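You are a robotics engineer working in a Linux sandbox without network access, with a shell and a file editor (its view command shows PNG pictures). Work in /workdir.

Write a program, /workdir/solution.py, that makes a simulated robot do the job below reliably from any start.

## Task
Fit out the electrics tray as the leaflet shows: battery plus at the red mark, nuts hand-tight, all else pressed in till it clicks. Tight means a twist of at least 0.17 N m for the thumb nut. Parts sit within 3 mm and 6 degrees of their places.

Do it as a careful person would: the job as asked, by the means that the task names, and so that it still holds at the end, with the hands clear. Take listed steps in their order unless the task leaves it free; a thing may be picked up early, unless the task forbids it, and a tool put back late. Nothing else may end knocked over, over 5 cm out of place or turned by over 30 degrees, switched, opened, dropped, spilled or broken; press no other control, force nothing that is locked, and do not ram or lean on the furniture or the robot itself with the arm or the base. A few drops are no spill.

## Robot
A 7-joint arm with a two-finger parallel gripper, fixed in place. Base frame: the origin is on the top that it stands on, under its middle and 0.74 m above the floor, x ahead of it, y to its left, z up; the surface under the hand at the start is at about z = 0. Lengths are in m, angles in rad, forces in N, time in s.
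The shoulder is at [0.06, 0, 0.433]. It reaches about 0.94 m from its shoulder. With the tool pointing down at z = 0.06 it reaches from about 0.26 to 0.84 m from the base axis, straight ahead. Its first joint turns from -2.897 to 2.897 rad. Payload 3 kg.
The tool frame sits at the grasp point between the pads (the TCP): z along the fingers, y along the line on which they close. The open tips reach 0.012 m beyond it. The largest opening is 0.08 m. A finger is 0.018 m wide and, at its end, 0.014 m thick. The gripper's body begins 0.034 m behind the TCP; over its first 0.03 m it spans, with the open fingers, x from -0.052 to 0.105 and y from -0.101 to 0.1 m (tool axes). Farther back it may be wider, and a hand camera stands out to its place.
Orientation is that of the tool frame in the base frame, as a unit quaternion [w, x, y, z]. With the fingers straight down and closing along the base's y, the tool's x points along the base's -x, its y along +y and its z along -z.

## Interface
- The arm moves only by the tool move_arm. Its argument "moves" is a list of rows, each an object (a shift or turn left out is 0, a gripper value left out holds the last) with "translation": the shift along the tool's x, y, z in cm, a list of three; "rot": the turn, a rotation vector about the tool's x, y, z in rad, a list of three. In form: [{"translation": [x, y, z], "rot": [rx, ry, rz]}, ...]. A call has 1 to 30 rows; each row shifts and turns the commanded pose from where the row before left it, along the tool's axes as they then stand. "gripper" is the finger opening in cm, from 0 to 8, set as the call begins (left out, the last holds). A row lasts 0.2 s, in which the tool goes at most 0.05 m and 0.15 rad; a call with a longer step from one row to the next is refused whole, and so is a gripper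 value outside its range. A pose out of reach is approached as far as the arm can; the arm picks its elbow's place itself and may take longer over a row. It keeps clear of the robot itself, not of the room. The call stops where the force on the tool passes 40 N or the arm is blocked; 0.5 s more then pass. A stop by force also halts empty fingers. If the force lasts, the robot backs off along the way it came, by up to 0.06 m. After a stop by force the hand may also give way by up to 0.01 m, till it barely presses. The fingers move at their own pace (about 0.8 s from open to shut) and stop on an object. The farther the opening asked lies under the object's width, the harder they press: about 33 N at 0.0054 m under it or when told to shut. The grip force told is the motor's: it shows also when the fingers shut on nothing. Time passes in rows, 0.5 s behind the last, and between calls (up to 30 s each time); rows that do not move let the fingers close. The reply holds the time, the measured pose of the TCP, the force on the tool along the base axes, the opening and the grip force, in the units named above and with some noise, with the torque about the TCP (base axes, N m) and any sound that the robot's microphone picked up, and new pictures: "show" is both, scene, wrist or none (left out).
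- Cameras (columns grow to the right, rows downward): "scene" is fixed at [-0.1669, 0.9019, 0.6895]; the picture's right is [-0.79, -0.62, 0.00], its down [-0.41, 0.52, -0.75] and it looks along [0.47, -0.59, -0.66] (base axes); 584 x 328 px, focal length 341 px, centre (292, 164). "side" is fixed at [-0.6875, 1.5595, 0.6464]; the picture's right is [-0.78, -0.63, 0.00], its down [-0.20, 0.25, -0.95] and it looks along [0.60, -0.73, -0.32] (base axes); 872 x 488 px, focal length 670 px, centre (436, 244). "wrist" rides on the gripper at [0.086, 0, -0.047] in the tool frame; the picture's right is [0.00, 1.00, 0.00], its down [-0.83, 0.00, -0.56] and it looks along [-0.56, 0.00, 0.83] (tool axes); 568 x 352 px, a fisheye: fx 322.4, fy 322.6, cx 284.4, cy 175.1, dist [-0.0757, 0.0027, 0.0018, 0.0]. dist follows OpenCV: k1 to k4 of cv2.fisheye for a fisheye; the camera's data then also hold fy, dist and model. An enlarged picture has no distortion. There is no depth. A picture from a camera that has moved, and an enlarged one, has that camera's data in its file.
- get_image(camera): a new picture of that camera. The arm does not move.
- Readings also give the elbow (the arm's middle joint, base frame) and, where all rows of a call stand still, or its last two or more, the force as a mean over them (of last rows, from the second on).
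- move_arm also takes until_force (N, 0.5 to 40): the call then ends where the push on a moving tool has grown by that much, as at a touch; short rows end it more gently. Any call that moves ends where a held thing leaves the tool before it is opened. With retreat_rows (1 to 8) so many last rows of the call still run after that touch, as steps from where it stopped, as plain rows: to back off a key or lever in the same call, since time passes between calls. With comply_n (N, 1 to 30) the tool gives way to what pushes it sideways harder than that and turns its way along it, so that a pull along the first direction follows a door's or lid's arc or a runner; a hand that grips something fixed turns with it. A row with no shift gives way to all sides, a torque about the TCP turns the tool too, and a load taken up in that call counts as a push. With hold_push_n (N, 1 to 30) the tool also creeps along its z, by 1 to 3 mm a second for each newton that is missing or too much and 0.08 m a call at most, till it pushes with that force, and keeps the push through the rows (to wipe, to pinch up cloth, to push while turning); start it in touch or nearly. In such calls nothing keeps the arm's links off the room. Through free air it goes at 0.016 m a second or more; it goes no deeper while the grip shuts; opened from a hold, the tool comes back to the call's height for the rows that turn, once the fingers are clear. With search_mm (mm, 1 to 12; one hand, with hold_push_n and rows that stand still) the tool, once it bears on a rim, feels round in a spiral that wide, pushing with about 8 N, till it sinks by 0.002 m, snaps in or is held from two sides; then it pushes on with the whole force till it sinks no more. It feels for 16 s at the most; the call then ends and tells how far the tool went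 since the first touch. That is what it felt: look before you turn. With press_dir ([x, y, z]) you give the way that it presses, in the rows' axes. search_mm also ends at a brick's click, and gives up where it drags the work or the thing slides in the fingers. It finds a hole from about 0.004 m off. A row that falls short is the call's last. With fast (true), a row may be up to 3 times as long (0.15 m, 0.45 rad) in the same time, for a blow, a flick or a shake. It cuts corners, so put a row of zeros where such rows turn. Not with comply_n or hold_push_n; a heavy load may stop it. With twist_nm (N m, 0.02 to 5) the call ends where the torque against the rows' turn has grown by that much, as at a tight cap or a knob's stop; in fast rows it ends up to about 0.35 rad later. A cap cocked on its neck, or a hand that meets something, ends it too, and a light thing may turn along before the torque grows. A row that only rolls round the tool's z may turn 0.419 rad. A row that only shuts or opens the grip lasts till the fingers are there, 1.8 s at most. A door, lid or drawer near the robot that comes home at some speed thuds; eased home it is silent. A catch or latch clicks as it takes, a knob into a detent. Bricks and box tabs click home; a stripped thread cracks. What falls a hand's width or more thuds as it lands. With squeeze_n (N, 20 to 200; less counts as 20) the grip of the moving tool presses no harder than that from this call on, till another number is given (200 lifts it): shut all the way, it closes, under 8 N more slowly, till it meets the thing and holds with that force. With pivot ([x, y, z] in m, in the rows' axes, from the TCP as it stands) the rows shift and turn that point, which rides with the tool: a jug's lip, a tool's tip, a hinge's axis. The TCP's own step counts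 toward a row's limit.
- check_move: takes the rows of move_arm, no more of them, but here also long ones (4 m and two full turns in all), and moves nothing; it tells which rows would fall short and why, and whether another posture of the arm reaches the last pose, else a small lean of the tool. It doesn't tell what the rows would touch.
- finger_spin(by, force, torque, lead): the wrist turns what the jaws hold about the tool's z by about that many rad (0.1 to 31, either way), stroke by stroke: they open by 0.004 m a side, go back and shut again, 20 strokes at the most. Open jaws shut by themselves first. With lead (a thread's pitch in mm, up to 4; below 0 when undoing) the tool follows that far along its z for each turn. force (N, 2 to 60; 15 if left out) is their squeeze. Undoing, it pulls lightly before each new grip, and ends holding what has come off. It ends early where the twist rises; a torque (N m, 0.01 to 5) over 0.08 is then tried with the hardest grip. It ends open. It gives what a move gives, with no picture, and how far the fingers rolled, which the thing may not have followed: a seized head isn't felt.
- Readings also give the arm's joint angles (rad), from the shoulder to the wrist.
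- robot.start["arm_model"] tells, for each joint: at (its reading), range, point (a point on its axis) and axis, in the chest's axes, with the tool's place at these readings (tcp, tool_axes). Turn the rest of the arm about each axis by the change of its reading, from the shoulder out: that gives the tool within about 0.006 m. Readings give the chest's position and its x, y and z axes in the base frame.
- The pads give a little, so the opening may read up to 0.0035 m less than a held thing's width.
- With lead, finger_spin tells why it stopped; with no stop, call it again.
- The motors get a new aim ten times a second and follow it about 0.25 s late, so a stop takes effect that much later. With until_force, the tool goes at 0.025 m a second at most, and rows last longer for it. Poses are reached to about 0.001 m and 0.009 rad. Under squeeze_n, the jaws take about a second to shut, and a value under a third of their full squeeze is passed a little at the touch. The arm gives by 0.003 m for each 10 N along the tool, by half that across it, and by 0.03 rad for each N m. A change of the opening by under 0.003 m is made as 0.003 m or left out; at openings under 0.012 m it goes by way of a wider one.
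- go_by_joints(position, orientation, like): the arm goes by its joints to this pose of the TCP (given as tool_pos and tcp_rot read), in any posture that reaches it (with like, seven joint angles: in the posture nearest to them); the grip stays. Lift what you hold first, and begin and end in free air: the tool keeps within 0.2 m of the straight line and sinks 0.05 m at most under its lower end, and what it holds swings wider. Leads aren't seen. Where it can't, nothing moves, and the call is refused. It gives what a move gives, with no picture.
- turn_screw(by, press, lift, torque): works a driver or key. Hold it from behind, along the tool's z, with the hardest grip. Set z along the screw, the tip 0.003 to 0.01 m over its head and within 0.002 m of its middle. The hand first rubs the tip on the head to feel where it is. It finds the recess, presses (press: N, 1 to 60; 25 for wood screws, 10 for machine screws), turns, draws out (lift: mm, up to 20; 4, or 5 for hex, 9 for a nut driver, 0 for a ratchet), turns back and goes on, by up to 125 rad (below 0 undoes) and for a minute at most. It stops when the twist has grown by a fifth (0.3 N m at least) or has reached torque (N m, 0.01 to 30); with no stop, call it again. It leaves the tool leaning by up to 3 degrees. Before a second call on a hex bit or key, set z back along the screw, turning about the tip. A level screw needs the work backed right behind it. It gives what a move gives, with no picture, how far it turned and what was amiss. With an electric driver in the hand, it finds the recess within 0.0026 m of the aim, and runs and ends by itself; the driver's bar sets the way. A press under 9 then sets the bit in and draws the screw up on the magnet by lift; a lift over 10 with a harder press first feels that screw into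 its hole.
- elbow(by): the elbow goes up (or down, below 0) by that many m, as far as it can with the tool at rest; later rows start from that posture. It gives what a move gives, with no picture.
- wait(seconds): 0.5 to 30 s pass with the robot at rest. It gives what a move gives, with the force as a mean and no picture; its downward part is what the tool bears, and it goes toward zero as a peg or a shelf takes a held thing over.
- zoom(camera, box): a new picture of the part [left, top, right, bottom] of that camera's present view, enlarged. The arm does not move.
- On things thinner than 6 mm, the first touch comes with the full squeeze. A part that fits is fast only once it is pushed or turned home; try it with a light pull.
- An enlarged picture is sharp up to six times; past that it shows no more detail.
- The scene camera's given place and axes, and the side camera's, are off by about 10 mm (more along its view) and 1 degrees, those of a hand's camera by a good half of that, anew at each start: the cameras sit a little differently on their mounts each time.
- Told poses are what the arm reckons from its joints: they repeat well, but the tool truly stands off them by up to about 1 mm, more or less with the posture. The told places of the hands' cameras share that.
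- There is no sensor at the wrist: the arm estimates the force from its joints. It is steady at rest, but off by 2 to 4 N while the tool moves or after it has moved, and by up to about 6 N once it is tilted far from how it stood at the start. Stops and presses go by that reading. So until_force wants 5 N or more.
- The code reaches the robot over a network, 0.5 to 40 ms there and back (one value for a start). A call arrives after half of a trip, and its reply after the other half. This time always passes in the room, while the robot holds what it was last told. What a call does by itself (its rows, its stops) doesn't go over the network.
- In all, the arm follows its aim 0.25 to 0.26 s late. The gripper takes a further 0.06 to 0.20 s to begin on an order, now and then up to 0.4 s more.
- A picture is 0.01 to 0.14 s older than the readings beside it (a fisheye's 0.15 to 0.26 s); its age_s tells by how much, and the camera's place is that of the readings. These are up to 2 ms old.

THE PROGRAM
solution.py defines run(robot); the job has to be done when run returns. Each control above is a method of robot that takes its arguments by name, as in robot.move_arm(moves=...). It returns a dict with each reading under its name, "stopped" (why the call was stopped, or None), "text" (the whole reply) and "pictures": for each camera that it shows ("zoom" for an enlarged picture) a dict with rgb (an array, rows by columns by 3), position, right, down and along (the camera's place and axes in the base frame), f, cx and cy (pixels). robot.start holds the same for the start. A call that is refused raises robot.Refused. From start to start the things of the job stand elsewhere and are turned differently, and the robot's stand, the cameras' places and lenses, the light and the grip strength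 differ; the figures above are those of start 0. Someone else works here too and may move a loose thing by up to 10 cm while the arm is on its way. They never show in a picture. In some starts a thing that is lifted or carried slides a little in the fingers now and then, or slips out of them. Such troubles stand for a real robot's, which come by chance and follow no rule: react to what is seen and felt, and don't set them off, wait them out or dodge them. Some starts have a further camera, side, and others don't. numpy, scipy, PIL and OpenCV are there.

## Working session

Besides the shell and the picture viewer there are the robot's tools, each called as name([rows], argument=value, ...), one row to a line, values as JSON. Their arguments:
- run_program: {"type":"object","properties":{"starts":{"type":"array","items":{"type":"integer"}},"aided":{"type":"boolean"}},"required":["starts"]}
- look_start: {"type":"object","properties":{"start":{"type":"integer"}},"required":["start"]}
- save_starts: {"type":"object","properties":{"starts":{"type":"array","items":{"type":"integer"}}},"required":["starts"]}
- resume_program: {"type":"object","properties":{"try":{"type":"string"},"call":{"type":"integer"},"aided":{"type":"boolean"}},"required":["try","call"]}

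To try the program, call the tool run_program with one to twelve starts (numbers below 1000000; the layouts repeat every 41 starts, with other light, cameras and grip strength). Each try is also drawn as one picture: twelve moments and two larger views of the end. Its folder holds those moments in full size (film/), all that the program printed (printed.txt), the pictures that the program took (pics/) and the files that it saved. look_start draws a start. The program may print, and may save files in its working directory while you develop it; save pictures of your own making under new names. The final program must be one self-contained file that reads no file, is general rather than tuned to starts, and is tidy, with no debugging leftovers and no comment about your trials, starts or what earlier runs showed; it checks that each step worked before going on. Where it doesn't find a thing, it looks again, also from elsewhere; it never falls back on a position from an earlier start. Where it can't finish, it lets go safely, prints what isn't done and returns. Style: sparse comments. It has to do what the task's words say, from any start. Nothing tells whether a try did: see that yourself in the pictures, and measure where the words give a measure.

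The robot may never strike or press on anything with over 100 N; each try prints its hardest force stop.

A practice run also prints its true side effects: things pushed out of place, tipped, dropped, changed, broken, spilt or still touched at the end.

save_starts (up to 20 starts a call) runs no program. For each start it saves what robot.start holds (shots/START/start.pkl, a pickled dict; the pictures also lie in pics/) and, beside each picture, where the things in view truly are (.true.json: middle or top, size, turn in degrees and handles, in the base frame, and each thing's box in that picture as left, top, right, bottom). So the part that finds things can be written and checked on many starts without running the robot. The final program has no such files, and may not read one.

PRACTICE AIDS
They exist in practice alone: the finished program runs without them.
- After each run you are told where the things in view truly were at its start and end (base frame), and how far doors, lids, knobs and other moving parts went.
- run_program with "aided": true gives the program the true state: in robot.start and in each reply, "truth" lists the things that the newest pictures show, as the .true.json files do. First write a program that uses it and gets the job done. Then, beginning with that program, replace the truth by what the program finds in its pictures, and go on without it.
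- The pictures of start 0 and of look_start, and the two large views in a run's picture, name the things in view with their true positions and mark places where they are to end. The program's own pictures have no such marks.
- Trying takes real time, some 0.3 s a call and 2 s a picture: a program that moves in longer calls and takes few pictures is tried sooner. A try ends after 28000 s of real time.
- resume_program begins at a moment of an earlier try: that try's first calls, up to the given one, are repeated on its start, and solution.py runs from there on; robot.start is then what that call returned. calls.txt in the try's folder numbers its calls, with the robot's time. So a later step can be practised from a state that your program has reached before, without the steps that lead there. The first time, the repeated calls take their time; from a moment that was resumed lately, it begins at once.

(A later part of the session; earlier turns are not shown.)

```bash
cd /workdir; cat src/80_fitter.py
```

```text
# ---------------------------------------------------------------- handling the parts

TIGHT = 0.27
NUT_HOME = 114.0
DITHER = np.array([(0, 0, 0), (0, 0, 0), (1.3, 0, 0), (-1.3, 0, 0), (0, 1.3, 0), (0, -1.3, 0)])


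def flush(kind, G):
    """The grip once the closing fingers have turned the part onto its faces."""
    held = inv(G)
    R = held[:3, :3]
    faces = np.r_[R.T, -R.T]
    if kind.round:
        across = unit(EYE[1] - R[:, 2] * R[1, 2])
        faces = np.array([R[:, 2], -R[:, 2], across])
    face = faces[faces[:, 1].argmax()]
    held = moved(held, np.r_[0, 0, 0, unit(np.cross(face, EYE[1])) * angle_between(face, EYE[1])], kind.centre)
    reach = carry(held, kind.corners)[:, 1]
    return inv(shifted(held, -EYE[1] * (reach.max() + reach.min()) / 2))


def breadth(part):
    return np.ptp(carry(inv(part.G), part.kind.corners)[:, 1])


def upright(T, foot):
    return pose(foot, rot(2, np.arctan2(T[1, 0], T[0, 0])))


class Handler(Lookout):
    """Picks parts up, sets them down and pushes them."""

    def __init__(self, robot):
        super().__init__(robot)
        self.held = None

    def opening(self, P, width, way, obstacles):
        """How far to open the fingers round a part: as wide as the room beside it bears."""
        least = passage(P[None], width, way, obstacles)[0]
        for spare in (6, 4.5, 3.2, 2.2, 1.5):
            if passage(P[None], width, way, obstacles, spare=spare)[0] <= max(least + 0.1, tightness(spare)):
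                break
        return min(width + 2 * spare, 80)

    def hover(self, P, way=UP, height=HOVER, extra=0.0):
        """Goes to where the tool can come straight down on P from, or up to extra higher."""
        self.shun(P)
        A = shifted(P, way * height)
        for more in (extra, extra / 2, 0) if extra else [0]:
            L = shifted(A, UP * more)
            q = self.posture(P, [A, L], self.fixed)[0]
            if q is not None and (not more or min(self.gaps(q[None])) > 6):
                break
        else:
            raise Trouble('a place is out of reach')
        if norm(L[:3, 3] - self.arm.T[:3, 3]) > 25 or abs(q - self.arm.q).max() > 0.3:
            self.travel(L, q)
        elif not self.arm.line(L, 10):
            raise Trouble('the arm was stopped on its way')
        self.failed = self.failed[:-1]

    def descend(self, P, way=UP, gap=4.0, past=0.0):
        """Comes down on P, the last part slowly; returns how far it is left short."""
        self.inspected = None
        aim = self.arm.approach(P, way, gap)
        if aim is not None:
            self.arm.feel(shifted(aim, -way * past), 5.5, 1.3)
        return (self.arm.T[:3, 3] - P[:3, 3]) @ way

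    def withdraw(self, way=UP, far=HOVER):
        self.arm.line(shifted(self.arm.T, way * far), 8)

    def retarget(self, plan):
        """The pinch on the part as it is seen from over it, or None if it has to be planned anew."""
        part, kind = plan.part, plan.part.kind
        before, tight = part.T, self.arm.width - plan.width < 8
        view = self.glance(part, carry(self.arm.T, 1.15 * self.seams().p) if tight else ())
        if not self.sighted(part, [view]):
            return None
        if kind.round:
            turn = spin(np.cross(before[:3, 2], part.T[:3, 2]))
            part.T = kind.placed(turn @ before[:3, :3], kind.middle(part.T))
        P = part.T @ plan.G
        planned, now = passage(np.array([plan.P, P]), plan.width, plan.way, self.around(part))
        if now > planned + 2.5:
            if difference(kind, part.T, before) < 0.5:
                self.shun(plan.P)
            return None
        return shifted(P, -P[:3, 1] * self.play(view)) if tight else P

    def pick(self, plan):
        part, kind, arm = plan.part, plan.part.kind, self.arm
        arm.grip(self.opening(plan.P, plan.width, plan.way, self.around(part)))
        self.hover(plan.P, plan.way, extra=0.7 * kind.radius)
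        P = self.retarget(plan)
        if P is None:
            return False
        self.shun(P)
        part.sure = False
        arm.line(shifted(P, plan.way * HOVER), 10)
        depth = carry(part.T, kind.corners)[:, 2].max() - fingers(arm.width, arm.width).at(P).corners()[:, 2].min()
        short = self.descend(P, plan.way, np.clip(depth + 1, 4, 14))
        if short > 2.5:
            self.withdraw(plan.way, HOVER - min(short, 20))
            raise Trouble('the fingers met something beside the ' + kind.name)
        if arm.stopped:
            arm.nudge(UP * 0.4)
        opening, part.G = arm.width, flush(kind, inv(part.T) @ arm.T)
        arm.grip(0)
        if not -4.2 < arm.width - breadth(part) < 2 + 4 * (not plan.flush) or arm.width < 0.9:
            arm.grip(opening)
            self.withdraw(plan.way)
            raise Trouble('the fingers missed the ' + kind.name)
        self.held, self.load, part.T, part.mirages = part, kind.boxes.at(inv(part.G)), None, Boxes()
        arm.feel(shifted(arm.goal, plan.way * 12), 9 + 5 * (kind is BATTERY), 2.5)
        self.withdraw(plan.way, HOVER - 8)
        self.check_hold()
        self.failed = self.failed[:-1]
        return True

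    def check_hold(self):
        part = self.held
        if self.arm.width < max(breadth(part) - 6, 0.9) or 'left the tool' in self.arm.text:
            part.last = part.kind.middle(self.arm.T @ inv(part.G))
            self.held, self.load = None, Boxes()
            raise Trouble('the %s slipped from the fingers' % part.kind.name)

    def look_at_load(self, points=(), loose=False):
        part, kind = self.held, self.held.kind
        self.check_hold()
        corners = carry(self.arm.T @ inv(part.G), kind.centre + (kind.corners - kind.centre) * 1.3)
        view = self.look(np.r_[corners, np.reshape(points, (-1, 3))], 0.28 + kind.radius / 600)
        part.G = self.in_hand(view, part, loose)[0]
        self.load = kind.boxes.at(inv(part.G))
        return view

    def release(self, T, sure=True):
        part, arm = self.held, self.arm
        arm.grip(self.opening(arm.T, breadth(part), UP, self.around(part)))
        self.held, self.load = None, Boxes()
        self.note(part, T, sure)
        self.withdraw(far=HOVER + 0.5 * part.kind.radius)

    def set_down(self, end, seat):
        part, arm = self.held, self.arm
        T = self.free_spot(part, end, breadth(part), arm.T[:3, 3], seat)
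        self.hover(T @ part.G, height=20)
        self.look_at_load(T[:3, 3] + CORNERS * (20, 20, 0))
        P = T @ part.G
        level = clearance(fingers(arm.width, arm.width + 12) + HAND, P, GROUND).min() > -0.8
        if not level:
            P = pose(P[:3, 3], arm.T[:3, :3])
            P = shifted(P, UP * (part.kind.lowest(T) - part.kind.lowest(P @ inv(part.G))))
        arm.line(shifted(P, UP * 20), 10)
        arm.feel(shifted(P, UP * 4), 7, 4)
        arm.feel(shifted(P, -UP * 2.5), 5.5, 1.3)
        self.check_hold()
        short = arm.T[2, 3] - P[2, 3]
        arm.line(shifted(arm.T, UP * 0.3))
        part.moves += 1
        self.release(pose((arm.T @ inv(part.G))[:3, 3] * (1, 1, 0) + UP * T[2, 3], T[:3, :3]),
                     level and short < 2.5 and level_with(part.kind, T)[1] < 0.05)

    def push(self, plan):
        part, arm = plan.part, self.arm
        arm.grip(0)
        self.hover(plan.P, plan.way)
        self.shun(plan.P)
        part.sure = False
        if self.descend(plan.P, plan.way, 10) > 2.5:
            self.withdraw(plan.way, 20)
            raise Trouble('the fingers met something beside the ' + part.kind.name)
        if arm.stopped:
            arm.nudge(UP * 0.6)
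        start, along = arm.T[:3, 3], unit(plan.push)
        arm.feel(shifted(arm.goal, plan.push), 10, 3)
        self.note(part, shifted(part.T, along * max(norm(arm.T[:3, 3] - start) - 2.5, 0)), False)
        arm.nudge(-along * 3)
        self.withdraw(plan.way if passage(arm.T[None], 0, UP, self.around(part), spare=0)[0] > 3 else UP)


class Fitter(Handler):
    """Fills the seats."""

    def __init__(self, robot):
        super().__init__(robot)
        self.steps, self.wanted = leaflet(), self.parts[0]

    def align_seat(self, seat, view):
        """A cap's seat goes with the battery."""
        battery = self.parts[0]
        patch = Patch(view, seat.T[:3, 3], 90, 'grey', 0.3, self.boxes(battery) + self.load.at(self.arm.T), 'red')
        T = fit(BATTERY.shape, [patch], battery.T, [0.8, 0.8, 0.3, 1e-5, 1e-5, 0.01], (2, 1.5, 1, 0.7))
        seat.T[:2, 3] = carry(T, [(-40 if seat.kind is RED_CAP else 40, -9, 0)])[0, :2]

    def line_up(self, end, goal):
        """Looks at the held part over its goal; returns the tool's end pose, or None if the grip does not allow it."""
        part = self.held
        room, height = self.goal_costs(part, goal, part.G[None])[2], goal.entry + 12 - end[2, 3]
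        planned = room((end @ part.G)[None], breadth(part))[0]
        self.hover(end @ part.G, height=height)
        mouth = goal.T[:3, 3] * (1, 1, 0) + UP * goal.entry
        view = self.look_at_load(mouth + CORNERS * (part.kind.radius + 20) * (1, 1, 0))
        if part.kind in (RED_CAP, BLACK_CAP):
            self.align_seat(goal, view)
            end[:2, 3] = goal.T[:2, 3]
        for lift in (0, 0.7, 1.4) if isinstance(goal, Slot) else [0]:
            P = shifted(end @ part.G, UP * lift)
            if room(P[None], breadth(part))[0] < min(planned + 2.5, 16):
                self.arm.line(shifted(P, UP * (height - lift)), 10)
                return P
        return None

    def park(self, end, slot):
        """Stands the held fuse in a slot; tells whether that worked."""
        part, P = self.held, self.line_up(end, slot)
        if P is None:
            return False
        self.descend(P, gap=max(slot.entry + 0.5 - end[2, 3], 1))
        self.check_hold()
        if (self.arm.T @ inv(part.G))[2, 3] > slot.entry - 1.5:
            self.withdraw(far=10)
            self.shun(P)
            return False
        part.moves += 1
        self.release(upright(end, slot.T[:3, 3]), False)
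        return True

    def drive(self, P, seat):
        """Pushes the held part into its seat; returns how far it is left short."""
        arm, depth = self.arm, seat.entry - seat.T[2, 3]
        aim = arm.approach(P, UP, depth + 1)
        self.check_hold()
        if aim is not None and not seat.clicks:
            arm.feel(shifted(aim, -UP * 3), 7 + 4 * (seat.kind is BATTERY), 2)
        elif aim is not None and arm.feel(shifted(aim, UP * min(6, depth)), 9, 2) < 3:
            self.check_hold()
            arm.line(shifted(aim, -UP * 8), 1.2, until_force=16)
            if arm.clicked and arm.T[2, 3] > P[2, 3]:
                arm.line(shifted(aim, -UP * 8), 1.2, until_force=11)
            elif not arm.clicked and arm.T[2, 3] < P[2, 3] + 6 and seat.kind not in FUSES.values():
                arm.line(shifted(aim, -UP * 12), 1.2, until_force=31)
        return arm.T[2, 3] - P[2, 3]

    def insert(self, end, seat):
        """Puts the held part into its seat; tells whether that worked."""
        part, arm = self.held, self.arm
        arm.sounds.clear()
        for attempt, offset in enumerate(DITHER):
            P = self.line_up(end, seat)
            if P is None:
                return False
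            short = self.drive(shifted(P, offset), seat)
            if short > 2 and not arm.clicked and attempt % 2 and part.kind not in FUSES.values():
                arm.line(arm.T, hold_push_n=10, search_mm=3, press_dir=(-arm.T[2, :3]).tolist())
                short = arm.T[2, 3] - P[2, 3]
            self.check_hold()
            if arm.clicked or short < (1 if seat.clicks else 2):
                arm.line(shifted(arm.T, UP * 0.3))
                seat.clicked, seat.tries = arm.clicked, 0
                self.release(upright(end, (arm.T @ inv(part.G))[:3, 3] * (1, 1, 0) + UP * seat.T[2, 3]))
                self.sighted(part)
                return True
            self.withdraw(far=seat.entry + 12 - seat.T[2, 3] - short)
        self.shun(P)
        return False

    def deliver(self, seat, plan=None):
        """Takes the held part towards the seat, or else sets it down."""
        part = self.held
        for attempt in range(4):
            plan = plan or self.ending(part, breadth(part), seat if attempt < 3 else None)
            if plan.cost == np.inf:
                raise Trouble('there is no way to put down the ' + part.kind.name)
            if not plan.goal:
                return self.set_down(plan.end, seat)
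            if (self.insert if plan.goal is seat else self.park)(plan.end.copy(), plan.goal):
                return
            plan = None

    def upright_over(self, point, width, part):
        """The easiest pose of the tool, fingers down, at a point."""
        P = pose(point, tool(around(24)))
        costs = 0.15 * norm(P[:, :3, 0] - self.arm.T[:3, 0]) + passage(P, width, UP, self.around(part), spare=0)
        best, _ = cheapest(costs, [lambda i: self.strain(P[i])])
        if best is None:
            raise Trouble('there is no room over the ' + part.kind.name)
        return P[best]

    def press(self, part, seat):
        """Presses a part home with shut fingers; tells whether it went all the way."""
        arm, kind = self.arm, part.kind
        top = seat.T[:3, 3] + UP * (kind.top + TIP)
        raised = max(carry(part.T, kind.corners)[:, 2].max() + TIP - top[2], 0)
        P = self.upright_over(top, 0, part)
        arm.grip(0)
        self.hover(P, height=raised + 15)
        arm.sounds.clear()
        aim = arm.approach(P, UP, raised + 2)
        for force in (20, 32) if seat.clicks else [12]:
            if aim is not None and not arm.clicked:
                arm.line(shifted(aim, -UP * 13), 1.2, until_force=force)
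        short = arm.T[2, 3] - top[2]
        seat.clicked |= arm.clicked
        self.withdraw(far=HOVER + 0.5 * kind.radius)
        self.inspected = None
        part.T = upright(part.T, seat.T[:3, 3] + UP * short * (short > 1.5 and not arm.clicked))
        self.sighted(part)
        return abs(short) < 1.5

    def screw(self, seat):
        """Turns a nut some way down its stud, with the fingers above the battery's posts; tells whether it is tight."""
        part, arm = seat.part, self.arm
        P = self.upright_over(seat.T[:3, 3] * (1, 1, 0) + UP * (max(part.T[2, 3] + 6.5, 124) + TIP), 33, part)
        arm.grip(34)
        self.hover(P, height=18)
        self.look(seat.T[:3, 3] + CORNERS * (45, 45, 0))
        if self.descend(P, gap=9) > 2:
            self.withdraw(far=15)
            raise Trouble('the fingers met something beside a nut')
        rolled, tight = arm.twirl(15, TIGHT)
        part.T = upright(part.T, np.r_[seat.T[:2, 3], max(part.T[2, 3] - rolled / 2 / PI, NUT_HOME)])
        self.withdraw()
        return tight and part.T[2, 3] < NUT_HOME + 1

    def tighten(self, seats):
        """Turns the nuts by turns, so that the bar stays level, till each stays tight."""
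        firm = 0
        for seat in seats * 8:
            try:
                firm = firm + 1 if self.screw(seat) else 0
            except Trouble as trouble:
                print('Setback:', trouble)
            if firm == 3:
                return
        raise Trouble('the nuts did not come tight')

    def finish(self, part, seat):
        """Sees to a part that has entered its seat."""
        seat.tries += 1
        home = seat.has(part.T) and (seat.clicked or not seat.clicks)
        if not home and part.kind is not NUT:
            home = self.press(part, seat) or seat.clicked
        if home and part.sure and seat.has(part.T):
            part.seat, seat.part, self.failed = seat, part, self.failed[:0]
            if part.kind in FUSES.values():
                part.T = seat.T

    def advance(self, seat):
        """Takes one step towards filling the seat."""
        self.slots = {}
        if self.held:
            return self.deliver(seat if self.held.kind is seat.kind else None)
        for part in self.parts:
            if part.T is None and part.last is not None:
                return self.hunt(part)
        part = min((p for p in self.parts if p.kind is seat.kind and not p.seat), key=lambda p: p.remoteness(seat))
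        self.wanted = part
        if part.T is None:
            return self.hunt(part)
        if not part.sure:
            return self.inspect(part)
        if seat.takes(part.T) and seat.tries < 3:
            return self.finish(part, seat)
        seat.clicked = False
        plan = self.next_step(part, seat)
        if plan.cost == np.inf:
            part.sure = False
            raise Trouble('there is no way to take hold of the ' + part.kind.name)
        if not plan.part.sure or (plan.push is not None and plan.part is not self.inspected):
            self.inspect(plan.part)
        elif plan.push is not None:
            self.push(plan)
        elif self.pick(plan):
            if not plan.flush:
                self.look_at_load(loose=True)
            self.deliver(seat if plan.part is part else None, plan if plan.flush else None)

    def fill(self, seat):
        setbacks = 0
        for _ in range(30):
            if seat.part or setbacks > 5:
                break
            try:
                self.advance(seat)
            except (Trouble, self.robot.Refused) as trouble:
                print('Setback:', trouble)
                setbacks += 1
                self.wanted.setbacks += 1
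                self.recover()

    def recover(self):
        if self.held:
            try:
                self.check_hold()
            except Trouble:
                pass
        if min(self.gaps(self.arm.q[None])) < 6:
            self.withdraw(far=20)

    def review(self, seats):
        """Looks over filled seats; one whose part is not in it counts as empty again."""
        centre, views = np.mean([seat.T[:3, 3] for seat in seats], 0), []
        corners = np.concatenate([seat.kind.boxes.at(seat.T).corners() for seat in seats])
        points = corners + 20 * np.sign(corners - centre)
        for bearing in (-PI / 2, 0, PI):
            if len(views) < 2:
                views += self.look_from(bearing, centre, 130 + np.ptp(points[:, 0]) * 0.6, points, 0.4)
        self.inspected = None
        for seat in seats:
            part, T = seat.part, seat.part.T
            if not self.sighted(part, views):
                self.inspect(part)
            if part.T is None or not seat.has(part.T):
                part.seat, seat.part, seat.clicked, seat.tries = None, None, False, 0
            else:
                part.T = T

    def prepare(self):
        self.find_tray()
        self.loose = ANYWHERE
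        self.take_stock(self.calibrate())
        self.loose = Boxes()
        if any(part.T is None for part in self.parts):
            self.survey_anew()

    def complete(self, seats, shown=()):
        for _ in range(3):
            for seat in [*shown, *seats]:
                self.fill(seat)
            if shown and all(seat.part for seat in shown):
                self.review(shown)
            if all(seat.part for seat in [*shown, *seats]):
                return
        raise Trouble('a step could not be finished')

    def work(self):
        self.prepare()
        for seats in self.steps:
            self.complete(seats, seats * (seats is self.steps[0]))
            if seats[0].kind is NUT:
                self.tighten(seats)
        self.complete([], sum(self.steps[1:], []))
```

```bash
cd /workdir; cat src/10_geometry.py src/20_arm.py src/90_run.py
```

```text
"""Fits out the electrics tray.

Lengths are in mm. Places are in the board's frame: its origin is on the table
under the middle of the tray, X runs to the right and Y towards the leaflet.
A part's origin is the middle of its foot, with z up as it is fitted.
"""
import itertools

import cv2
import numpy as np
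from scipy.sparse.csgraph import dijkstra
from scipy.spatial.transform import Rotation

PI = np.pi
EYE = np.eye(3)
UP = EYE[2]
DOWN = np.diag([-1.0, 1.0, -1.0])
CORNERS = np.array(list(itertools.product((-1.0, 1.0), repeat=3)))


class Trouble(Exception):
    pass


# ---------------------------------------------------------------- geometry

def rot(axis, angle):
    angle = np.asarray(angle, float)
    R = np.zeros(angle.shape + (3, 3))
    i, j = (axis + 1) % 3, (axis + 2) % 3
    R[..., axis, axis] = 1
    R[..., i, i] = R[..., j, j] = np.cos(angle)
    R[..., j, i] = np.sin(angle)
    R[..., i, j] = -np.sin(angle)
    return R


def spin(vector):
    return Rotation.from_rotvec(vector).as_matrix()


def spin_of(R):
    return Rotation.from_matrix(R).as_rotvec()


def pose(p=(0, 0, 0), R=EYE):
    p, R = np.asarray(p, float), np.asarray(R, float)
    T = np.zeros(np.broadcast_shapes(p.shape[:-1], R.shape[:-2]) + (4, 4))
    T[..., :3, :3], T[..., :3, 3], T[..., 3, 3] = R, p, 1
    return T


def inv(T):
    R = np.swapaxes(T[..., :3, :3], -1, -2)
    return pose(-(R @ T[..., :3, 3:])[..., 0], R)


def carry(T, points):
    return np.asarray(points, float) @ np.swapaxes(T[..., :3, :3], -1, -2) + T[..., None, :3, 3]


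def shifted(T, by):
    return pose(T[..., :3, 3] + by, T[..., :3, :3])


def moved(T, x, centre=np.zeros(3)):
    """T shifted by x[:3] and turned by x[3:] about one of its own points."""
    R = spin(x[3:6]) @ T[:3, :3]
    return pose(T[:3, 3] + x[:3] + (T[:3, :3] - R) @ centre, R)


def norm(v):
    return np.sqrt((np.asarray(v) ** 2).sum(-1))


def unit(v):
    return v / np.maximum(norm(v), 1e-9)[..., None]


def angle_between(a, b):
    return np.arccos(np.clip((a * b).sum(-1), -1, 1))


def around(n):
    return np.arange(n) * 2 * PI / n


class Boxes:
    """Oriented boxes: poses T and half sizes h."""

    def __init__(self, T=(), h=()):
        self.T = np.reshape(T, (-1, 4, 4))
        self.h = np.reshape(h, (-1, 3))

    @staticmethod
    def span(x, y, z):
        lo, hi = np.transpose([x, y, z])
        return Boxes(pose((lo + hi) / 2), abs(hi - lo) / 2)

    @staticmethod
    def block(w, d, z, x=0, y=0):
        return Boxes.span((x - w / 2, x + w / 2), (y - d / 2, y + d / 2), z)

    @staticmethod
    def drum(d, z, x=0, y=0):
        T = pose((x, y, np.mean(z)), rot(2, around(8)[:4]))
        return Boxes(T, [(d / 2, d / 4.83, (z[1] - z[0]) / 2)] * 4)

    def __add__(self, other):
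        return Boxes(np.r_[self.T, other.T], np.r_[self.h, other.h])

    def at(self, T):
        return Boxes(T @ self.T, self.h)

    def corners(self):
        return carry(self.T, CORNERS * self.h[:, None]).reshape(-1, 3)

    def local(self, points):
        R, c = self.T[:, :3, :3], self.T[:, :3, 3]
        flat = np.reshape(points, (-1, 3)) @ R.transpose(1, 0, 2).reshape(3, -1)
        return flat.reshape(np.shape(points)[:-1] + c.shape) - np.einsum('nij,ni->nj', R, c)

    def distance(self, points):
        return norm(np.maximum(abs(self.local(points)) - self.h, 0))

    def near(self, point, reach):
        keep = self.distance(point) < reach
        return Boxes(self.T[keep], self.h[keep])

    def hide(self, points, eye, shrink=0.25):
        """Whether the sight line from each point to the eye passes through a box."""
        a = self.local(points)
        d = self.local(eye) - a
        d = np.where(abs(d) < 1e-9, 1e-9, d)
        h = np.maximum(self.h - shrink, 0.05)
        lo, hi = (-h - a) / d, (h - a) / d
        enter, leave = np.minimum(lo, hi).max(-1), np.maximum(lo, hi).min(-1)
        return ((enter < leave) & (leave > 0) & (enter < 1)).any(-1)


def separation(Ta, ha, Tb, hb):
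    """The widest gap between pairs of boxes over their separating axes."""
    At = Ta[:, :3, :3].transpose(0, 2, 1)
    R = At @ Tb[:, :3, :3]
    t = (At @ (Tb[:, :3, 3:] - Ta[:, :3, 3:]))[..., 0]
    A = abs(R)
    gap = np.maximum((abs(t) - ha - (A * hb[:, None]).sum(2)).max(1),
                     (abs((R * t[..., None]).sum(1)) - hb - (A * ha[..., None]).sum(1)).max(1))
    for i, j in itertools.product(range(3), repeat=2):
        a, b, c, d = (i + 1) % 3, (i + 2) % 3, (j + 1) % 3, (j + 2) % 3
        length = np.sqrt(np.maximum(1 - R[:, i, j] ** 2, 1e-12))
        g = (abs(t[:, b] * R[:, a, j] - t[:, a] * R[:, b, j])
             - ha[:, a] * A[:, b, j] - ha[:, b] * A[:, a, j] - hb[:, c] * A[:, i, d] - hb[:, d] * A[:, i, c])
        gap = np.where(length > 0.03, np.maximum(gap, g / length), gap)
    return gap


def clearance(movers, poses, obstacles, cap=12.0):
    """Gap of each moving box to the obstacles at each pose, up to cap."""
    poses = np.reshape(poses, (-1, 4, 4))
    gaps = np.full((len(poses), len(movers.h)), float(cap))
    if not gaps.size or not len(obstacles.h):
        return gaps
    for first in range(0, len(poses), 500):
        T = poses[first:first + 500, None] @ movers.T
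        for m, h in enumerate(movers.h):
            centres = T[:, m, :3, 3]
            middle = centres.mean(0)
            close = obstacles.near(middle, norm(centres - middle).max() + norm(h) + cap)
            if not len(close.h):
                continue
            k, n = np.nonzero(close.distance(centres) < norm(h) + cap)
            if len(k):
                gap = separation(T[k, m], np.tile(h, (len(k), 1)), close.T[n], close.h[n])
                np.minimum.at(gaps[:, m], first + k, gap)
    return gaps


# ---------------------------------------------------------------- the arm

TIP = 12.0
HAND = (Boxes.span((-21, 21), (-102, 102), (-70, -35))
        + Boxes.span((-31, 31), (-102, 102), (-118, -70))
        + Boxes.span((-46, 46), (-46, 46), (-165, -112))
        + Boxes.span((-54.5, -20), (-22, 22), (-87, -48.7))
        + Boxes(pose((92.5, 0, -69), rot(1, -0.598)), (13.5, 16, 12.8))
        + Boxes(pose((55, 0, -90), rot(1, -0.45)), (36, 14, 11)))


def fingers(shut, opening):
    """The room that the fingers take up between two openings; the tips come first."""
    a, b = shut / 2, opening / 2
    boxes = Boxes()
    for x, inner, outer, z in ((9, 0, 14, (-9, TIP)), (10, 2, 21, (-20, -9)), (10.5, 4, 27, (-36, -20))):
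        for side in (-1, 1):
            boxes += Boxes.span((-x, x), (side * (a + inner), side * (b + outer)), z)
    return boxes


def tool(yaw, tilt=0.0):
    """Fingers down; a positive tilt lifts the camera."""
    return rot(2, yaw) @ rot(1, tilt) @ DOWN


class Joints:
    UPPER = np.array([82.5, 0, 316])
    FORE = np.array([-82.5, 0, 384])
    WRIST = np.array([-88.0, 0, 207])

    def __init__(self, start):
        self.lo, self.hi = np.transpose(start['arm_model']['range'])
        self.shoulder = np.array(start['chest position']) * 1000 + (60, 0, 0)

    def chain(self, q):
        q = np.moveaxis(np.asarray(q, float), -1, 0)
        R3 = rot(2, q[0]) @ rot(1, q[1]) @ rot(2, q[2])
        R4 = R3 @ rot(1, q[3])
        R6 = R4 @ rot(2, q[4]) @ rot(1, q[5])
        elbow = self.shoulder + R3 @ self.UPPER
        wrist = elbow + R4 @ self.FORE
        return elbow, wrist, R4, R6, pose(wrist + R6 @ self.WRIST, R6 @ rot(2, q[6]))

    def forward(self, q):
        return self.chain(q)[-1]

    def balls(self, q):
        """Spheres round the forearm and the wrist."""
        elbow, wrist, R4, R6, _ = self.chain(q)
        centres = [elbow] + [wrist - R4[..., 2] * d for d in (300, 220, 150, 80)]
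        centres += [wrist + R6 @ v for v in ((0, -45, 0), (0, 45, 0), (-88, 0, 0), (-88, 0, -35))]
        return np.stack(centres, -2), np.array([85, 70, 68, 78, 88, 60, 60, 55, 50])

    def postures(self, T):
        """All joint settings that reach T, sampled along the last joint."""
        q7 = np.linspace(self.lo[6], self.hi[6], 360)
        R6 = T[:3, :3] @ rot(2, -q7)
        v = T[:3, 3] - R6 @ self.WRIST - self.shoulder
        a, b = norm(self.UPPER), norm(self.FORE)
        with np.errstate(invalid='ignore'):
            q4 = np.arccos(((v * v).sum(1) - a * a - b * b) / (2 * a * b))
            q4 += np.arccos(self.UPPER @ self.FORE / a / b)
            w = rot(1, -q4) @ self.UPPER + self.FORE
            v6 = np.einsum('nji,nj->ni', R6, v)
            q5 = np.arcsin(-v6[:, 1] / w[:, 0])
        q5 = np.stack([q5, np.sign(q5) * PI - q5])
        q6 = (np.arctan2(w[:, 0] * np.cos(q5), w[:, 2]) - np.arctan2(v6[:, 0], v6[:, 2]) + 2) % (2 * PI) - 2
        R3 = R6 @ rot(1, -q6) @ rot(2, -q5) @ rot(1, -q4)
        k = np.array([1, -1])[:, None, None]
        q = np.stack(np.broadcast_arrays(
            np.arctan2(k * R3[..., 1, 2], k * R3[..., 0, 2]), k * np.arccos(np.clip(R3[..., 2, 2], -1, 1)),
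            np.arctan2(k * R3[..., 2, 1], -k * R3[..., 2, 0]), q4, q5, q6, q7), -1).reshape(-1, 7)
        return q[self.slack(q) > 0.04]

    def slack(self, q):
        return np.minimum(q - self.lo, self.hi - q).min(-1)

    def strain(self, q):
        tight = np.maximum(0.25 - np.minimum(q - self.lo, self.hi - q), 0)
        return (0.3 * q[..., 2] ** 2 + (np.sin(q[..., 1]) * np.sin(q[..., 2])) ** 2 + 0.06 * q[..., 4] ** 2
                + 20 * (tight ** 2).sum(-1) + 4 * np.maximum(0.8 - q[..., 3], 0))

    def follow(self, q, T):
        """The posture that the arm slides into from q on a short straight way to T."""
        q = np.array(q, float)
        for _ in range(25):
            F = self.forward(q + np.r_[np.zeros((1, 7)), 1e-4 * np.eye(7)])
            F = np.r_[F, T[None]]
            d = np.c_[(F[1:, :3, 3] - F[0, :3, 3]) / 300, spin_of(F[1:, :3, :3] @ F[0, :3, :3].T)]
            J, error = d[:7].T / 1e-4, d[7]
            if norm(error) < 3e-4:
                return q
            step = J.T @ np.linalg.solve(J @ J.T + 1e-4 * np.eye(6), error)
            q += step * min(1, 0.2 / abs(step).max())
        return None


class Arm:
    """The robot's controls, with poses in the board's frame."""

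    def __init__(self, robot):
        self.robot = robot
        self.joints = Joints(robot.start)
        self.base = np.eye(4)
        self.sounds = []
        self.read(robot.start)
        self.aim = self.told

    @property
    def clicked(self):
        return any('snap' in sound or 'click' in sound for sound in self.sounds)

    def read(self, reply):
        w, x, y, z = reply['tcp_rot']
        self.told = pose(np.array(reply['tool_pos']) * 1000, Rotation.from_quat([x, y, z, w]).as_matrix())
        self.q = np.array(reply['joint angles'])
        self.width = reply['grip_width'] * 1000
        self.text = reply['text']
        self.stopped = bool(reply['stopped'])
        self.sounds += [line[6:] for line in self.text.split('\n') if line.startswith('heard:')]

    @property
    def T(self):
        return self.base @ self.told

    @property
    def goal(self):
        return self.base @ self.aim

    def rows(self, T, step, turn=0.14):
        move = inv(self.goal) @ T
        twist = spin_of(move[:3, :3])
        n = int(max(1, np.ceil(norm(move[:3, 3]) / step), np.ceil(norm(twist) / turn)))
        return [{'translation': (spin(-twist * i / n) @ move[:3, 3] / n / 10).tolist(),
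                 'rot': (twist / n).tolist()} for i in range(n)]

    def line(self, T, step=40.0, **options):
        """Moves straight to T and tells whether it got there without a stop."""
        rows = self.rows(T, step)
        for first in range(0, len(rows), 30):
            self.read(self.robot.move_arm(moves=rows[first:first + 30], **options))
            if self.stopped or 'commanded pose' in self.text or 'fell short' in self.text:
                self.aim = self.told
                return False
        self.aim = inv(self.base) @ T
        if 'hold_push_n' in options or norm(self.aim[:3, 3] - self.told[:3, 3]) > 14:
            self.aim = self.told
            return False
        return True

    def nudge(self, by, step=40.0, **options):
        return self.line(shifted(self.goal, by), step, **options)

    def feel(self, T, force=6.0, step=1.5):
        """Moves to T till something is in the way; returns how far it is left short."""
        for _ in range(4):
            before = self.T[:3, 3]
            if self.line(T, step, until_force=force):
                return 0.0
            short = norm(T[:3, 3] - self.T[:3, 3])
            if short < 2.5 or norm(self.T[:3, 3] - before) < 1.2 or not self.stopped:
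                break
        return short

    def approach(self, T, way, gap):
        """Comes to gap short of T in stages that take out the arm's own error; returns the pose to aim for."""
        bias = np.zeros(6)
        for far in gap + np.array([6, 3.5, 1.5, 0]):
            if self.feel(moved(shifted(T, way * far), bias), 7, 4) > 1.5:
                return None
            miss = T[:3, 3] - self.T[:3, 3]
            miss = np.r_[miss - way * (miss @ way), spin_of(T[:3, :3] @ self.T[:3, :3].T)]
            if norm(miss[:3]) < 0.35 and norm(miss[3:]) < 0.006:
                break
            bias += 0.8 * miss
        return moved(T, bias)

    def grip(self, opening):
        self.read(self.robot.move_arm(moves=[{}], gripper=float(np.clip(opening, 0, 80)) / 10))

    def twirl(self, angle, torque):
        """Screws down what is between the fingers; returns how far they rolled and whether the torque was reached."""
        reply = self.robot.finger_spin(by=angle, torque=torque, lead=1)
        self.read(reply)
        self.aim = self.told
        return reply['fingers rolled'], 'the twist at the wrist rose' in self.text

    def rest(self, seconds=0.5):
        self.read(self.robot.wait(seconds=seconds))

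    def swing(self, q, T=None):
        """Goes by the joints; tells whether the robot took that way."""
        target = self.joints.forward(q) if T is None else inv(self.base) @ T
        x, y, z, w = Rotation.from_matrix(target[:3, :3]).as_quat().tolist()
        try:
            self.read(self.robot.go_by_joints(position=(target[:3, 3] / 1000).tolist(), orientation=[w, x, y, z],
                                              like=np.asarray(q).tolist()))
        except self.robot.Refused:
            return False
        self.aim = target
        if self.stopped or norm(target[:3, 3] - self.told[:3, 3]) > 6:
            self.aim = self.told
            raise Trouble('the arm was stopped on its way')
        return True




def run(robot):
    fitter = Fitter(robot)
    try:
        fitter.work()
    except (Trouble, robot.Refused) as trouble:
        print('Stopped:', trouble)
    missing = [seat.kind.name for seats in fitter.steps for seat in seats if not seat.part]
    print('Not fitted: ' + ', '.join(missing) if missing else 'The tray is fitted out.')
    fitter.withdraw(far=80)
```

```bash
cd /workdir; cat src/50_station.py src/60_planning.py
```

```text
# ---------------------------------------------------------------- moving about and looking

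BERTH = 22.0


class Station:
    """The arm and its camera at the bench."""

    def __init__(self, robot):
        self.robot = robot
        self.arm = Arm(robot)
        self.joints = self.arm.joints
        self.lens = robot.start['pictures']['wrist']
        self.mount = inv(self.arm.told) @ View([self.lens], None, 0).mount
        self.correction = np.eye(4)
        self.gains = np.ones(3, np.float32)
        self.fixed, self.leaflet = STAND, LEAFLET_ANYWHERE
        self.loose = Boxes()
        self.load = Boxes()

    def obstacles(self):
        return self.fixed + self.loose

    def arm_clearance(self, q, obstacles=None):
        centres, radii = self.joints.balls(q)
        obstacles = self.obstacles() if obstacles is None else obstacles
        return (obstacles.distance(carry(self.arm.base, centres)).min(-1) - radii).min(-1)

    def posture(self, T, also=(), obstacles=None, margin=12):
        """The easiest clear posture at T from which the other poses can be reached, and its strain."""
        to_base = inv(self.arm.base)
        q = self.joints.postures(to_base @ T)
        strain = self.joints.strain(q)
        for _ in range(5):
            if not len(q) or strain.min() > 3:
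                break
            best = strain.argmin()
            way = [q[best]]
            for other in also:
                way.append(self.joints.follow(way[-1], to_base @ other))
                if way[-1] is None or self.joints.slack(way[-1]) < 0.04:
                    break
            else:
                if self.arm_clearance(np.array(way), obstacles).min() > margin:
                    return way[-1], float(self.joints.strain(np.array(way)).max())
            keep = abs(q - q[best]).max(1) > 0.35
            q, strain = q[keep], strain[keep]
        return None, np.inf

    def gaps(self, q):
        """The room round the hand and round the arm's links in each posture."""
        movers = fingers(self.arm.width, self.arm.width) + HAND + self.load
        T = self.arm.base @ self.joints.forward(q)
        return clearance(movers, T, self.obstacles(), BERTH).min(1), np.minimum(self.arm_clearance(q), BERTH)

    def hazard(self, a, b):
        """The cost of swinging between two postures: for passing close to things, and for carrying a load high."""
        length = abs(b - a).max()
        count = 6 + max(14 * length, norm(self.joints.forward(a) - self.joints.forward(b)).sum() / 25)
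        q = a + np.linspace(0, 1, int(count))[:, None] * (b - a)
        hand, links = self.gaps(q)
        if hand.min() < min(hand[0], hand[-1], 7) - 1.5 or links.min() < min(links[0], links[-1], 14) - 3:
            return np.inf
        p = self.joints.forward(q)[:, :3, 3]
        chord = np.linspace(p[0], p[-1], 20)
        if norm(p[:, None] - chord).min(1).max() > 170 or p[:, 2].min() < chord[:, 2].min() - 40:
            return np.inf
        due = np.minimum(hand[0] + 0.15 * norm(p - p[0]), hand[-1] + 0.15 * norm(p - p[-1]))
        height = bool(len(self.load.h)) * max(p[:, 2].mean() - 80, 0)
        return 0.5 * (np.minimum(due, BERTH) - hand - 1).clip(0).max() + length * height / 100

    def raised(self, q, height):
        T = self.arm.base @ self.joints.forward(q)
        if T[2, 3] >= height:
            return q
        outward = unit((T[:3, 3] - self.arm.base[:3, 3]) * (1, 1, 0))
        for out in (0, 50, 110, -60):
            up = self.joints.follow(q, inv(self.arm.base) @ shifted(T, UP * (height - T[2, 3]) + outward * out))
            if up is not None and self.joints.slack(up) > 0.02:
                return up
        return q

    def stopovers(self, ends):
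        ends = [*ends, ends.mean(0)]
        stops = [self.raised(end, height) for end in ends for height in (115, 150, 200, 280, 380)]
        for end, (shoulder, elbow) in itertools.product(ends, ((0, 2.1), (-0.45, 2.4))):
            stops += [np.r_[end[0], shoulder, 0, elbow, end[4:]], np.r_[end[0], shoulder, 0, elbow, 0, 1.1, end[6]]]
        stops = np.unique(stops, axis=0)
        return stops[np.minimum(*self.gaps(stops)) > 7]

    def above(self, q):
        """The posture straight over q, as little higher as gives the hand room to swing, and how much higher it is."""
        ways, lifts = [q], (0, 10, 22, 36, 52, 70)
        for lift in lifts[1:]:
            up = self.joints.follow(ways[-1], shifted(self.joints.forward(q), UP * lift))
            if up is None or self.joints.slack(up) < 0.04:
                break
            ways.append(up)
        room = np.minimum(*self.gaps(np.array(ways)))
        best = np.where(np.cumprod(room > min(room[0], 4) - 0.5), np.minimum(room, 10), -np.inf).argmax()
        return ways[best], lifts[best]

    def route(self, q, barred):
        """The postures on the way to q, which is as low as is safe and has none of the barred legs."""
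        stops = np.array([self.arm.q, q])
        if barred or self.hazard(*stops) > 0.8:
            stops = np.r_[stops, self.stopovers(stops)]
        costs = abs(stops[:, None] - stops).max(-1) + 0.5
        for leg in barred:
            costs[np.ix_(*[abs(stops - end).max(1) < 0.2 for end in leg])] = np.inf
        known = set()
        while True:
            before = dijkstra(np.where(costs < np.inf, costs, 0), indices=0, return_predecessors=True)[1]
            if before[1] < 0:
                raise Trouble('there is no clear way to a place')
            way = [1]
            while way[0] != 0:
                way.insert(0, before[way[0]])
            legs = [leg for leg in zip(way, way[1:]) if leg not in known]
            if not legs:
                return stops[way[1:]]
            for i, j in legs:
                costs[i, j] += self.hazard(stops[i], stops[j])
                known.add((i, j))

    def travel(self, T, q):
        """Goes through free air to T, which the posture q reaches."""
        rise, (q, lift), barred = self.above(self.arm.q)[1], self.above(q), []
        if rise:
            self.arm.nudge(UP * rise, 15)
        while len(barred) < 6:
            way = self.route(q, barred)
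            for left, stop in zip(range(len(way))[::-1], way):
                if not self.arm.swing(stop, None if left else shifted(T, UP * lift)):
                    barred.append((self.arm.q, stop))
                    break
            else:
                if not lift or self.arm.line(T, 12):
                    return
                break
        raise Trouble('the arm found no way to a place')

    def camera(self, T):
        return T @ self.mount @ self.correction

    def zoom(self, boxes):
        self.arm.rest()
        pictures = [self.robot.zoom(camera='wrist', box=box)['pictures']['zoom'] for box in boxes]
        return self.register(View(pictures, self.arm.told, self.arm.width))

    def register(self, view):
        view.T = self.arm.base @ view.mount @ self.correction
        view.gains = self.gains
        view.blockers = fingers(view.opening, view.opening).at(self.arm.base @ view.told)
        return view

    def shoot(self, points, grain=0.5):
        """A view that takes in the points, with pixels of at most about grain mm."""
        p = carry(inv(self.camera(self.arm.T)), points)
        xy = np.clip(p[:, :2] / np.maximum(p[:, 2:], 10), (-0.7, -0.58), (0.7, 0.5))
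        lo, extent = xy.min(0), np.maximum(np.ptp(xy, axis=0), 0.05)
        counts = np.ceil(extent / (540 * grain / max(p[:, 2].mean(), 40)))
        half = max(0.525 * (extent / counts).max(), 0.14)
        boxes = []
        for tile in grid(*map(range, counts.astype(int))):
            corners = lo + extent * (tile + 0.5) / counts + half * grid((-1, 1), (-1, 1))
            theta = np.arctan(norm(corners))
            radius = theta * (1 + self.lens['dist'][0] * theta ** 2) * self.lens['f']
            uv = unit(corners) * radius[:, None] + (self.lens['cx'], self.lens['cy'])
            u, v = np.clip(uv, 0, self.lens['rgb'].shape[1::-1]).round().T
            boxes.append([int(u[:2].max()), int(v[::2].max()), int(u[2:].min()), int(v[1::2].min())])
        view = self.zoom(boxes)
        view.middle = np.mean(points, 0)
        return view

    def relate(self, view, blockers=Boxes()):
        """Sets the view right by the bench's edges in it; returns the correction."""
        patch = Patch(view, view.middle, 600, 'bright', blockers=blockers)
        drift = inv(fit(BENCH, [patch], np.eye(4), [0.8] * 3 + [0.002] * 3, (2, 1.5, 1, 0.7), view.middle))
        view.T, view.blockers = drift @ view.T, view.blockers.at(drift)
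        return drift

    def viewpoint(self, target, distance, bearing, slant=0.55, freedom=0.8):
        """A clear pose from which the camera sees the target from about this bearing and slant."""
        turn, lower, above, far = grid(steps(freedom, 0.2), (0, -0.15, 0.2), (0.15, 0, 0.3), (1, 1.25, 1.55, 2)).T
        R = tool(bearing + turn + PI, 0.6 - slant - lower - above)
        sight = (rot(2, bearing + turn) @ rot(1, slant + lower))[:, :, 2]
        eyes = target + sight * (distance * far)[:, None]
        T = pose(eyes - R @ self.mount[:3, 3], R)
        cost = abs(turn) + 1.5 * abs(lower) + 2 * abs(above - 0.15) + 1.5 * (far - 1)
        obstacles = self.obstacles()
        movers = fingers(self.arm.width, self.arm.width) + HAND + self.load
        cost += 9 * (clearance(movers, T, obstacles, 25).min(1) < 25)
        cost += 2 * obstacles.hide(target + sight * 22, eyes)
        best = (8, None, None)
        for i in np.argsort(cost):
            if cost[i] >= best[0]:
                break
            q, strain = self.posture(T[i], margin=25)
            best = min(best, (cost[i] + strain, T[i], q), key=lambda item: item[0])
        if best[1] is None:
            raise Trouble('no place to look from')
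        return best[1:]

    def find_tray(self):
        def overlook(azimuth):
            T = pose(rot(2, azimuth) @ (390, 0, 400), tool(azimuth, 0.45))
            self.travel(T, self.posture(T)[0])

        if self.arm.T[2, 3] < 330:
            self.arm.nudge(UP * (330 - self.arm.T[2, 3]))
        for azimuth in (0.2, 0.9, -0.6, -1.4, 1.6):
            overlook(azimuth)
            for T in tray_candidates(self.zoom([[0, 0, *self.lens['rgb'].shape[1::-1]]])):
                if 250 < norm(T[:2, 3]) < 700 and T[0, 3] > 0:
                    overlook(np.arctan2(T[1, 3], T[0, 3]))
                    T, share = tray_in(self.shoot(carry(T, TRAY_CORNERS), 1), T)
                    if share > 0.4:
                        return self.set_board(T)
        raise Trouble('the tray was not found')

    def set_board(self, T):
        """T is the board's pose in the robot's frame."""
        middle = carry(T, [TRAY_MIDDLE])[0]
        R = rot(2, np.arctan2(T[1, 0], T[0, 0]))
        self.arm.base = inv(pose((middle - R @ TRAY_MIDDLE) * (1, 1, 0), R))
        self.nominal = self.arm.base
        self.furnish(self.leaflet)

    def furnish(self, leaflet):
        self.leaflet, stand = leaflet, STAND.at(self.nominal)
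        self.scenery = stand if leaflet is LEAFLET_ANYWHERE else stand + leaflet
        self.furniture = FITTINGS + ROOM + leaflet + stand
        self.fixed = GROUND + self.furniture

    def survey(self, turn=0.0):
        """Views of the whole bench, from both sides."""
        views = []
        for x, bearing in ((-330, 0), (-330, PI), (0, PI), (0, 0), (330, PI), (330, 0)):
            try:
                self.travel(*self.viewpoint(np.array([x, 20.0, 10]), 400, bearing + turn, 0.45))
            except Trouble:
                continue
            views.append(self.shoot(grid((x - 200, x + 200), (-230, 245), [10]), 0.55))
        return views

    def calibrate(self):
        """Finds the camera's true place on the hand and the board's on the table; returns a survey."""
        views, trays = [], []
        for bearing in (-PI / 2, PI, PI / 2, 0, 2.4, -0.8, 0.8, -2.4):
            aside = rot(2, bearing)[:, 1] * 70 * (-1) ** len(views)
            try:
                self.travel(*self.viewpoint(TRAY_MIDDLE + aside, 280, bearing, 0.45, 0.4))
            except Trouble:
                continue
            view = self.shoot(TRAY_CORNERS)
            T, share = tray_in(view, np.eye(4))
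            if share > 0.4:
                views.append(view)
                trays.append(inv(view.T) @ T)
            if len(views) == 4:
                break
        if len(views) < 3:
            raise Trouble('the tray could not be measured')

        def board(x):
            return pose((x[6], x[7], 0), rot(2, x[8]))

        def place(x):
            return inv(self.arm.base @ np.array([view.mount for view in views]) @ moved(np.eye(4), x)) @ board(x)

        def adopt(x):
            self.correction = moved(np.eye(4), x)
            self.set_board(inv(self.arm.base) @ board(x))
            for view in views:
                self.register(view)
            x[6:] = 0

        spread = np.array([6, 6, 12, 0.015, 0.015, 0.015, 30, 30, 0.1])
        probes = TRAY_MIDDLE + grid((-90, 90), (-50, 50), [0])
        x = np.zeros(9)
        for _ in range(3):
            miss = [carry(place(x + d), probes).ravel() for d in np.r_[[0 * x], np.diag(spread * 1e-3)]]
            J, r = np.transpose(miss[1:] - miss[0]) * 1e3, miss[0] - carry(np.array(trays), probes).ravel()
            x += np.linalg.solve(J.T @ J + np.eye(9), -J.T @ r - x / spread) * spread
        adopt(x)
        self.gains = white_balance(views)
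        survey = self.survey()
        views += survey
        patches = [Patch(view, view.middle, 600, 'bright') for view in views]
        adopt(align(BENCH, patches, place, spread, (5, 4, 3, 2, 1.5, 1, 0.7), x))
        self.furnish(leaflet_in(survey))
        return survey


# ---------------------------------------------------------------- choosing grips

STEP = 3.0
HOVER = 30.0
FLOOR = Boxes.block(2000, 2000, (-40, 0))


def pinches(kind, T, skewed):
    """Lines to close the fingers on: the line, the normal of the faces that it meets, and the skew between them."""
    R = T[:3, :3]
    normals = list(R.T)
    if kind.round:
        level = unit(np.cross(R[:, 2], UP)) if abs(R[2, 2]) < 0.999 else R[:, 0]
        normals = [R[:, 2]] + [spin(R[:, 2] * a) @ level for a in around(24)[:12]]
    if not skewed:
        return [(n, n, 0.0) for n in normals if abs(n[2]) < 0.4]
    lines = []
    for n in normals[:2] if kind.round and abs(R[2, 2]) < 0.8 else normals:
        for turn, roll in grid(steps(0.6, 0.2), steps(0.22, 0.11)):
            line = (rot(2, np.arctan2(n[1], n[0]) + turn) @ rot(1, roll))[:, 0]
            skew = angle_between(line, n)
            if 0.05 < skew < np.clip(14 / kind.radius, 0.25, 0.8) and not (turn and kind.round and abs(R[2, 2]) > 0.8):
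                lines.append((line, n, skew))
    return lines


class Grips:
    """Ways to pinch a part that lies at T: the tool's poses in the part's frame (G) and in the board's (P)."""
    PAD = grid(np.arange(-8.5, 9), [0], np.arange(-8.5, TIP))

    def __init__(self, kind, T, obstacles, skewed):
        tilts = steps(0.7, 0.35) if skewed else steps(1.05, 0.0875 if kind.radius < 18 and not kind.round else 0.131)
        found = [self.on_line(kind, T, tilts, *pinch) for pinch in pinches(kind, T, skewed)]
        found = [item for item in found if item] or [(np.zeros((0, 4, 4)), [], [], [])]
        self.G, self.width, self.cost, self.flush = (np.concatenate(column) for column in zip(*found))
        self.P, self.obstacles = T @ self.G, obstacles
        self.room, self.ways = np.full(len(self.G), np.nan), np.tile(UP, (len(self.G), 1))
        pinned = clearance(kind.boxes, shifted(T, np.outer((0, 6, 14, 24), UP)), obstacles).min(1)
        self.cost += 3 * (pinned[1:].min() < min(pinned[0], 0) - 1.5)

    def access(self, index):
        """The cost of getting the fingers into these grips, from above or else along their length."""
        new = np.unique(index[np.isnan(self.room[index])])
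        self.room[new] = passage(self.P[new], self.width[new], UP, self.obstacles)
        new = new[(self.room[new] > 1.5) & (self.P[new, 2, 2] > -0.95)]
        along = passage(self.P[new], self.width[new], -self.P[new, :3, 2], self.obstacles) + 0.7
        new, along = new[along < self.room[new]], along[along < self.room[new]]
        self.room[new], self.ways[new] = along, -self.P[new, :3, 2]
        return self.room[index]

    def on_line(self, kind, T, tilts, line, normal, skew):
        corners = carry(T, kind.corners)
        reach = corners @ line
        width = np.ptp(reach)
        if width > 68:
            return None
        middle = kind.middle(T)
        middle = middle + line * ((reach.max() + reach.min()) / 2 - middle @ line)
        endwise = abs(normal @ T[:3, 2]) > 0.9
        first = T[:3, 0] if endwise else T[:3, 2]
        plane = np.array([first, np.cross(normal, first)])
        half = abs(plane @ T[:3, :3]) @ kind.core
        if endwise:
            half = np.minimum(half, np.maximum(abs(kind.corners[kind.corners[:, 2] < 0.1, :2]).max(0), 2.3))
        if kind.round:
            half = 0.8 * half if endwise else np.array([kind.core[2], 3])
        down = unit(line * line[2] - UP)
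        side = np.cross(line, down)
        wide, tall = half @ abs(plane @ side), half @ abs(plane[:, 2])
        top = middle[2] + tall
        levels = np.linspace(max(corners[:, 2].min() + 0.7, top - 24), top - 2.2, int(np.clip(2 * tall, 3, 9)))
        offsets = np.unique(np.r_[np.linspace(-1, 1, 7 if skew else 11) * (wide + 7), 0])
        tilt, offset, level = grid(tilts, offsets, levels).T
        z = np.outer(np.cos(tilt), down) + np.outer(np.sin(tilt), side)
        R = np.stack([np.cross(line, z), np.broadcast_to(line, z.shape), z], -1)
        drop = abs(R[:, 2]) @ (9, width / 2 + 15, TIP)
        p = np.outer(offset, side) + np.outer((level + drop - middle[2]) / down[2], down)
        pad = ((plane @ R) @ self.PAD.T + (p @ plane.T)[..., None]).astype(np.float32)
        touch = (abs(pad) < half[:, None]).all(1)
        area = touch.sum(1)
        lever = norm((pad * touch[:, None]).sum(2) / np.maximum(area, 1)[:, None] @ plane * (1, 1, 0.2))
        ample = min(2.4 * half.prod(), 260)
        cost = (0.45 * np.maximum(ample / np.maximum(area, 1), 1) + lever * (0.25 if kind is BATTERY else 0.04)
                + 0.5 * tilt ** 2 + 3 * abs(line[2]) + 0.7 * endwise + (1.5 + 4 * skew) * (skew > 0))
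        keep = area > max(0.16 * ample, 7)
        G = inv(T) @ pose(middle + p[keep], R[keep])
        G = np.r_[G, G @ pose(R=rot(2, PI))]
        return G, np.full(len(G), round(width, 1)), np.tile(cost[keep], 2), np.full(len(G), not skew)


def tightness(gap):
    return np.where(gap > -0.8, 3 / np.clip(gap + 1, 0.2, 6) - 0.5, np.inf)


def passage(P, width, way, obstacles, ground=GROUND, length=HOVER, spare=1.0):
    """The cost of the hand's coming down to the poses P from the directions way, with its fingers just open."""
    cost = np.zeros(len(P))
    way = np.broadcast_to(way, (len(P), 3))
    for w in np.unique(width):
        jaws = fingers(w, w + 2 * spare)
        tips = Boxes(jaws.T[:2], jaws.h[:2])
        index = np.nonzero(np.broadcast_to(width, len(P)) == w)[0]
        gap = np.full(len(index), 5.0)
        stages = [(tips, 0, obstacles, 0), (tips, 0, ground, None), (HAND, 0, obstacles + ground, 2), (jaws, 0, obstacles, 0)]
        stages += [(jaws, far, obstacles + ground, 0) for far in (4.5, 11, 20) if far < length]
        stages += [(jaws + HAND, far, obstacles + ground, 1) for far in np.arange(length, 8, -15)]
        for movers, far, things, margin in stages:
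            gaps = clearance(movers, shifted(P[index], way[index] * far), things, 5 + (margin or 0)).min(1)
            gap = np.where(gaps > 0.2, gap, -1) if margin is None else np.minimum(gap, gaps - margin)
            cost[index] = tightness(gap)
            index, gap = index[gap > -0.8], gap[gap > -0.8]
    return cost


def cheapest(costs, extras, limit=np.inf, budget=6000):
    """The index with the least cost once the extra costs, which are slow to reckon, are added; and that cost."""
    order = np.argsort(costs)[:budget]
    best = None
    for first in range(0, len(order), 300):
        index = order[first:first + 300]
        total = costs[index]
        for extra in extras[:-1]:
            index, total = index[total < limit], total[total < limit]
            total = total + extra(index) if len(index) else total
        for k in np.argsort(total):
            if total[k] >= limit:
                break
            cost = total[k] + extras[-1](index[k])
            if cost < limit:
                best, limit = index[k], cost
        if costs[order[first]] >= limit:
            break
    return best, limit if best is not None else np.inf
```

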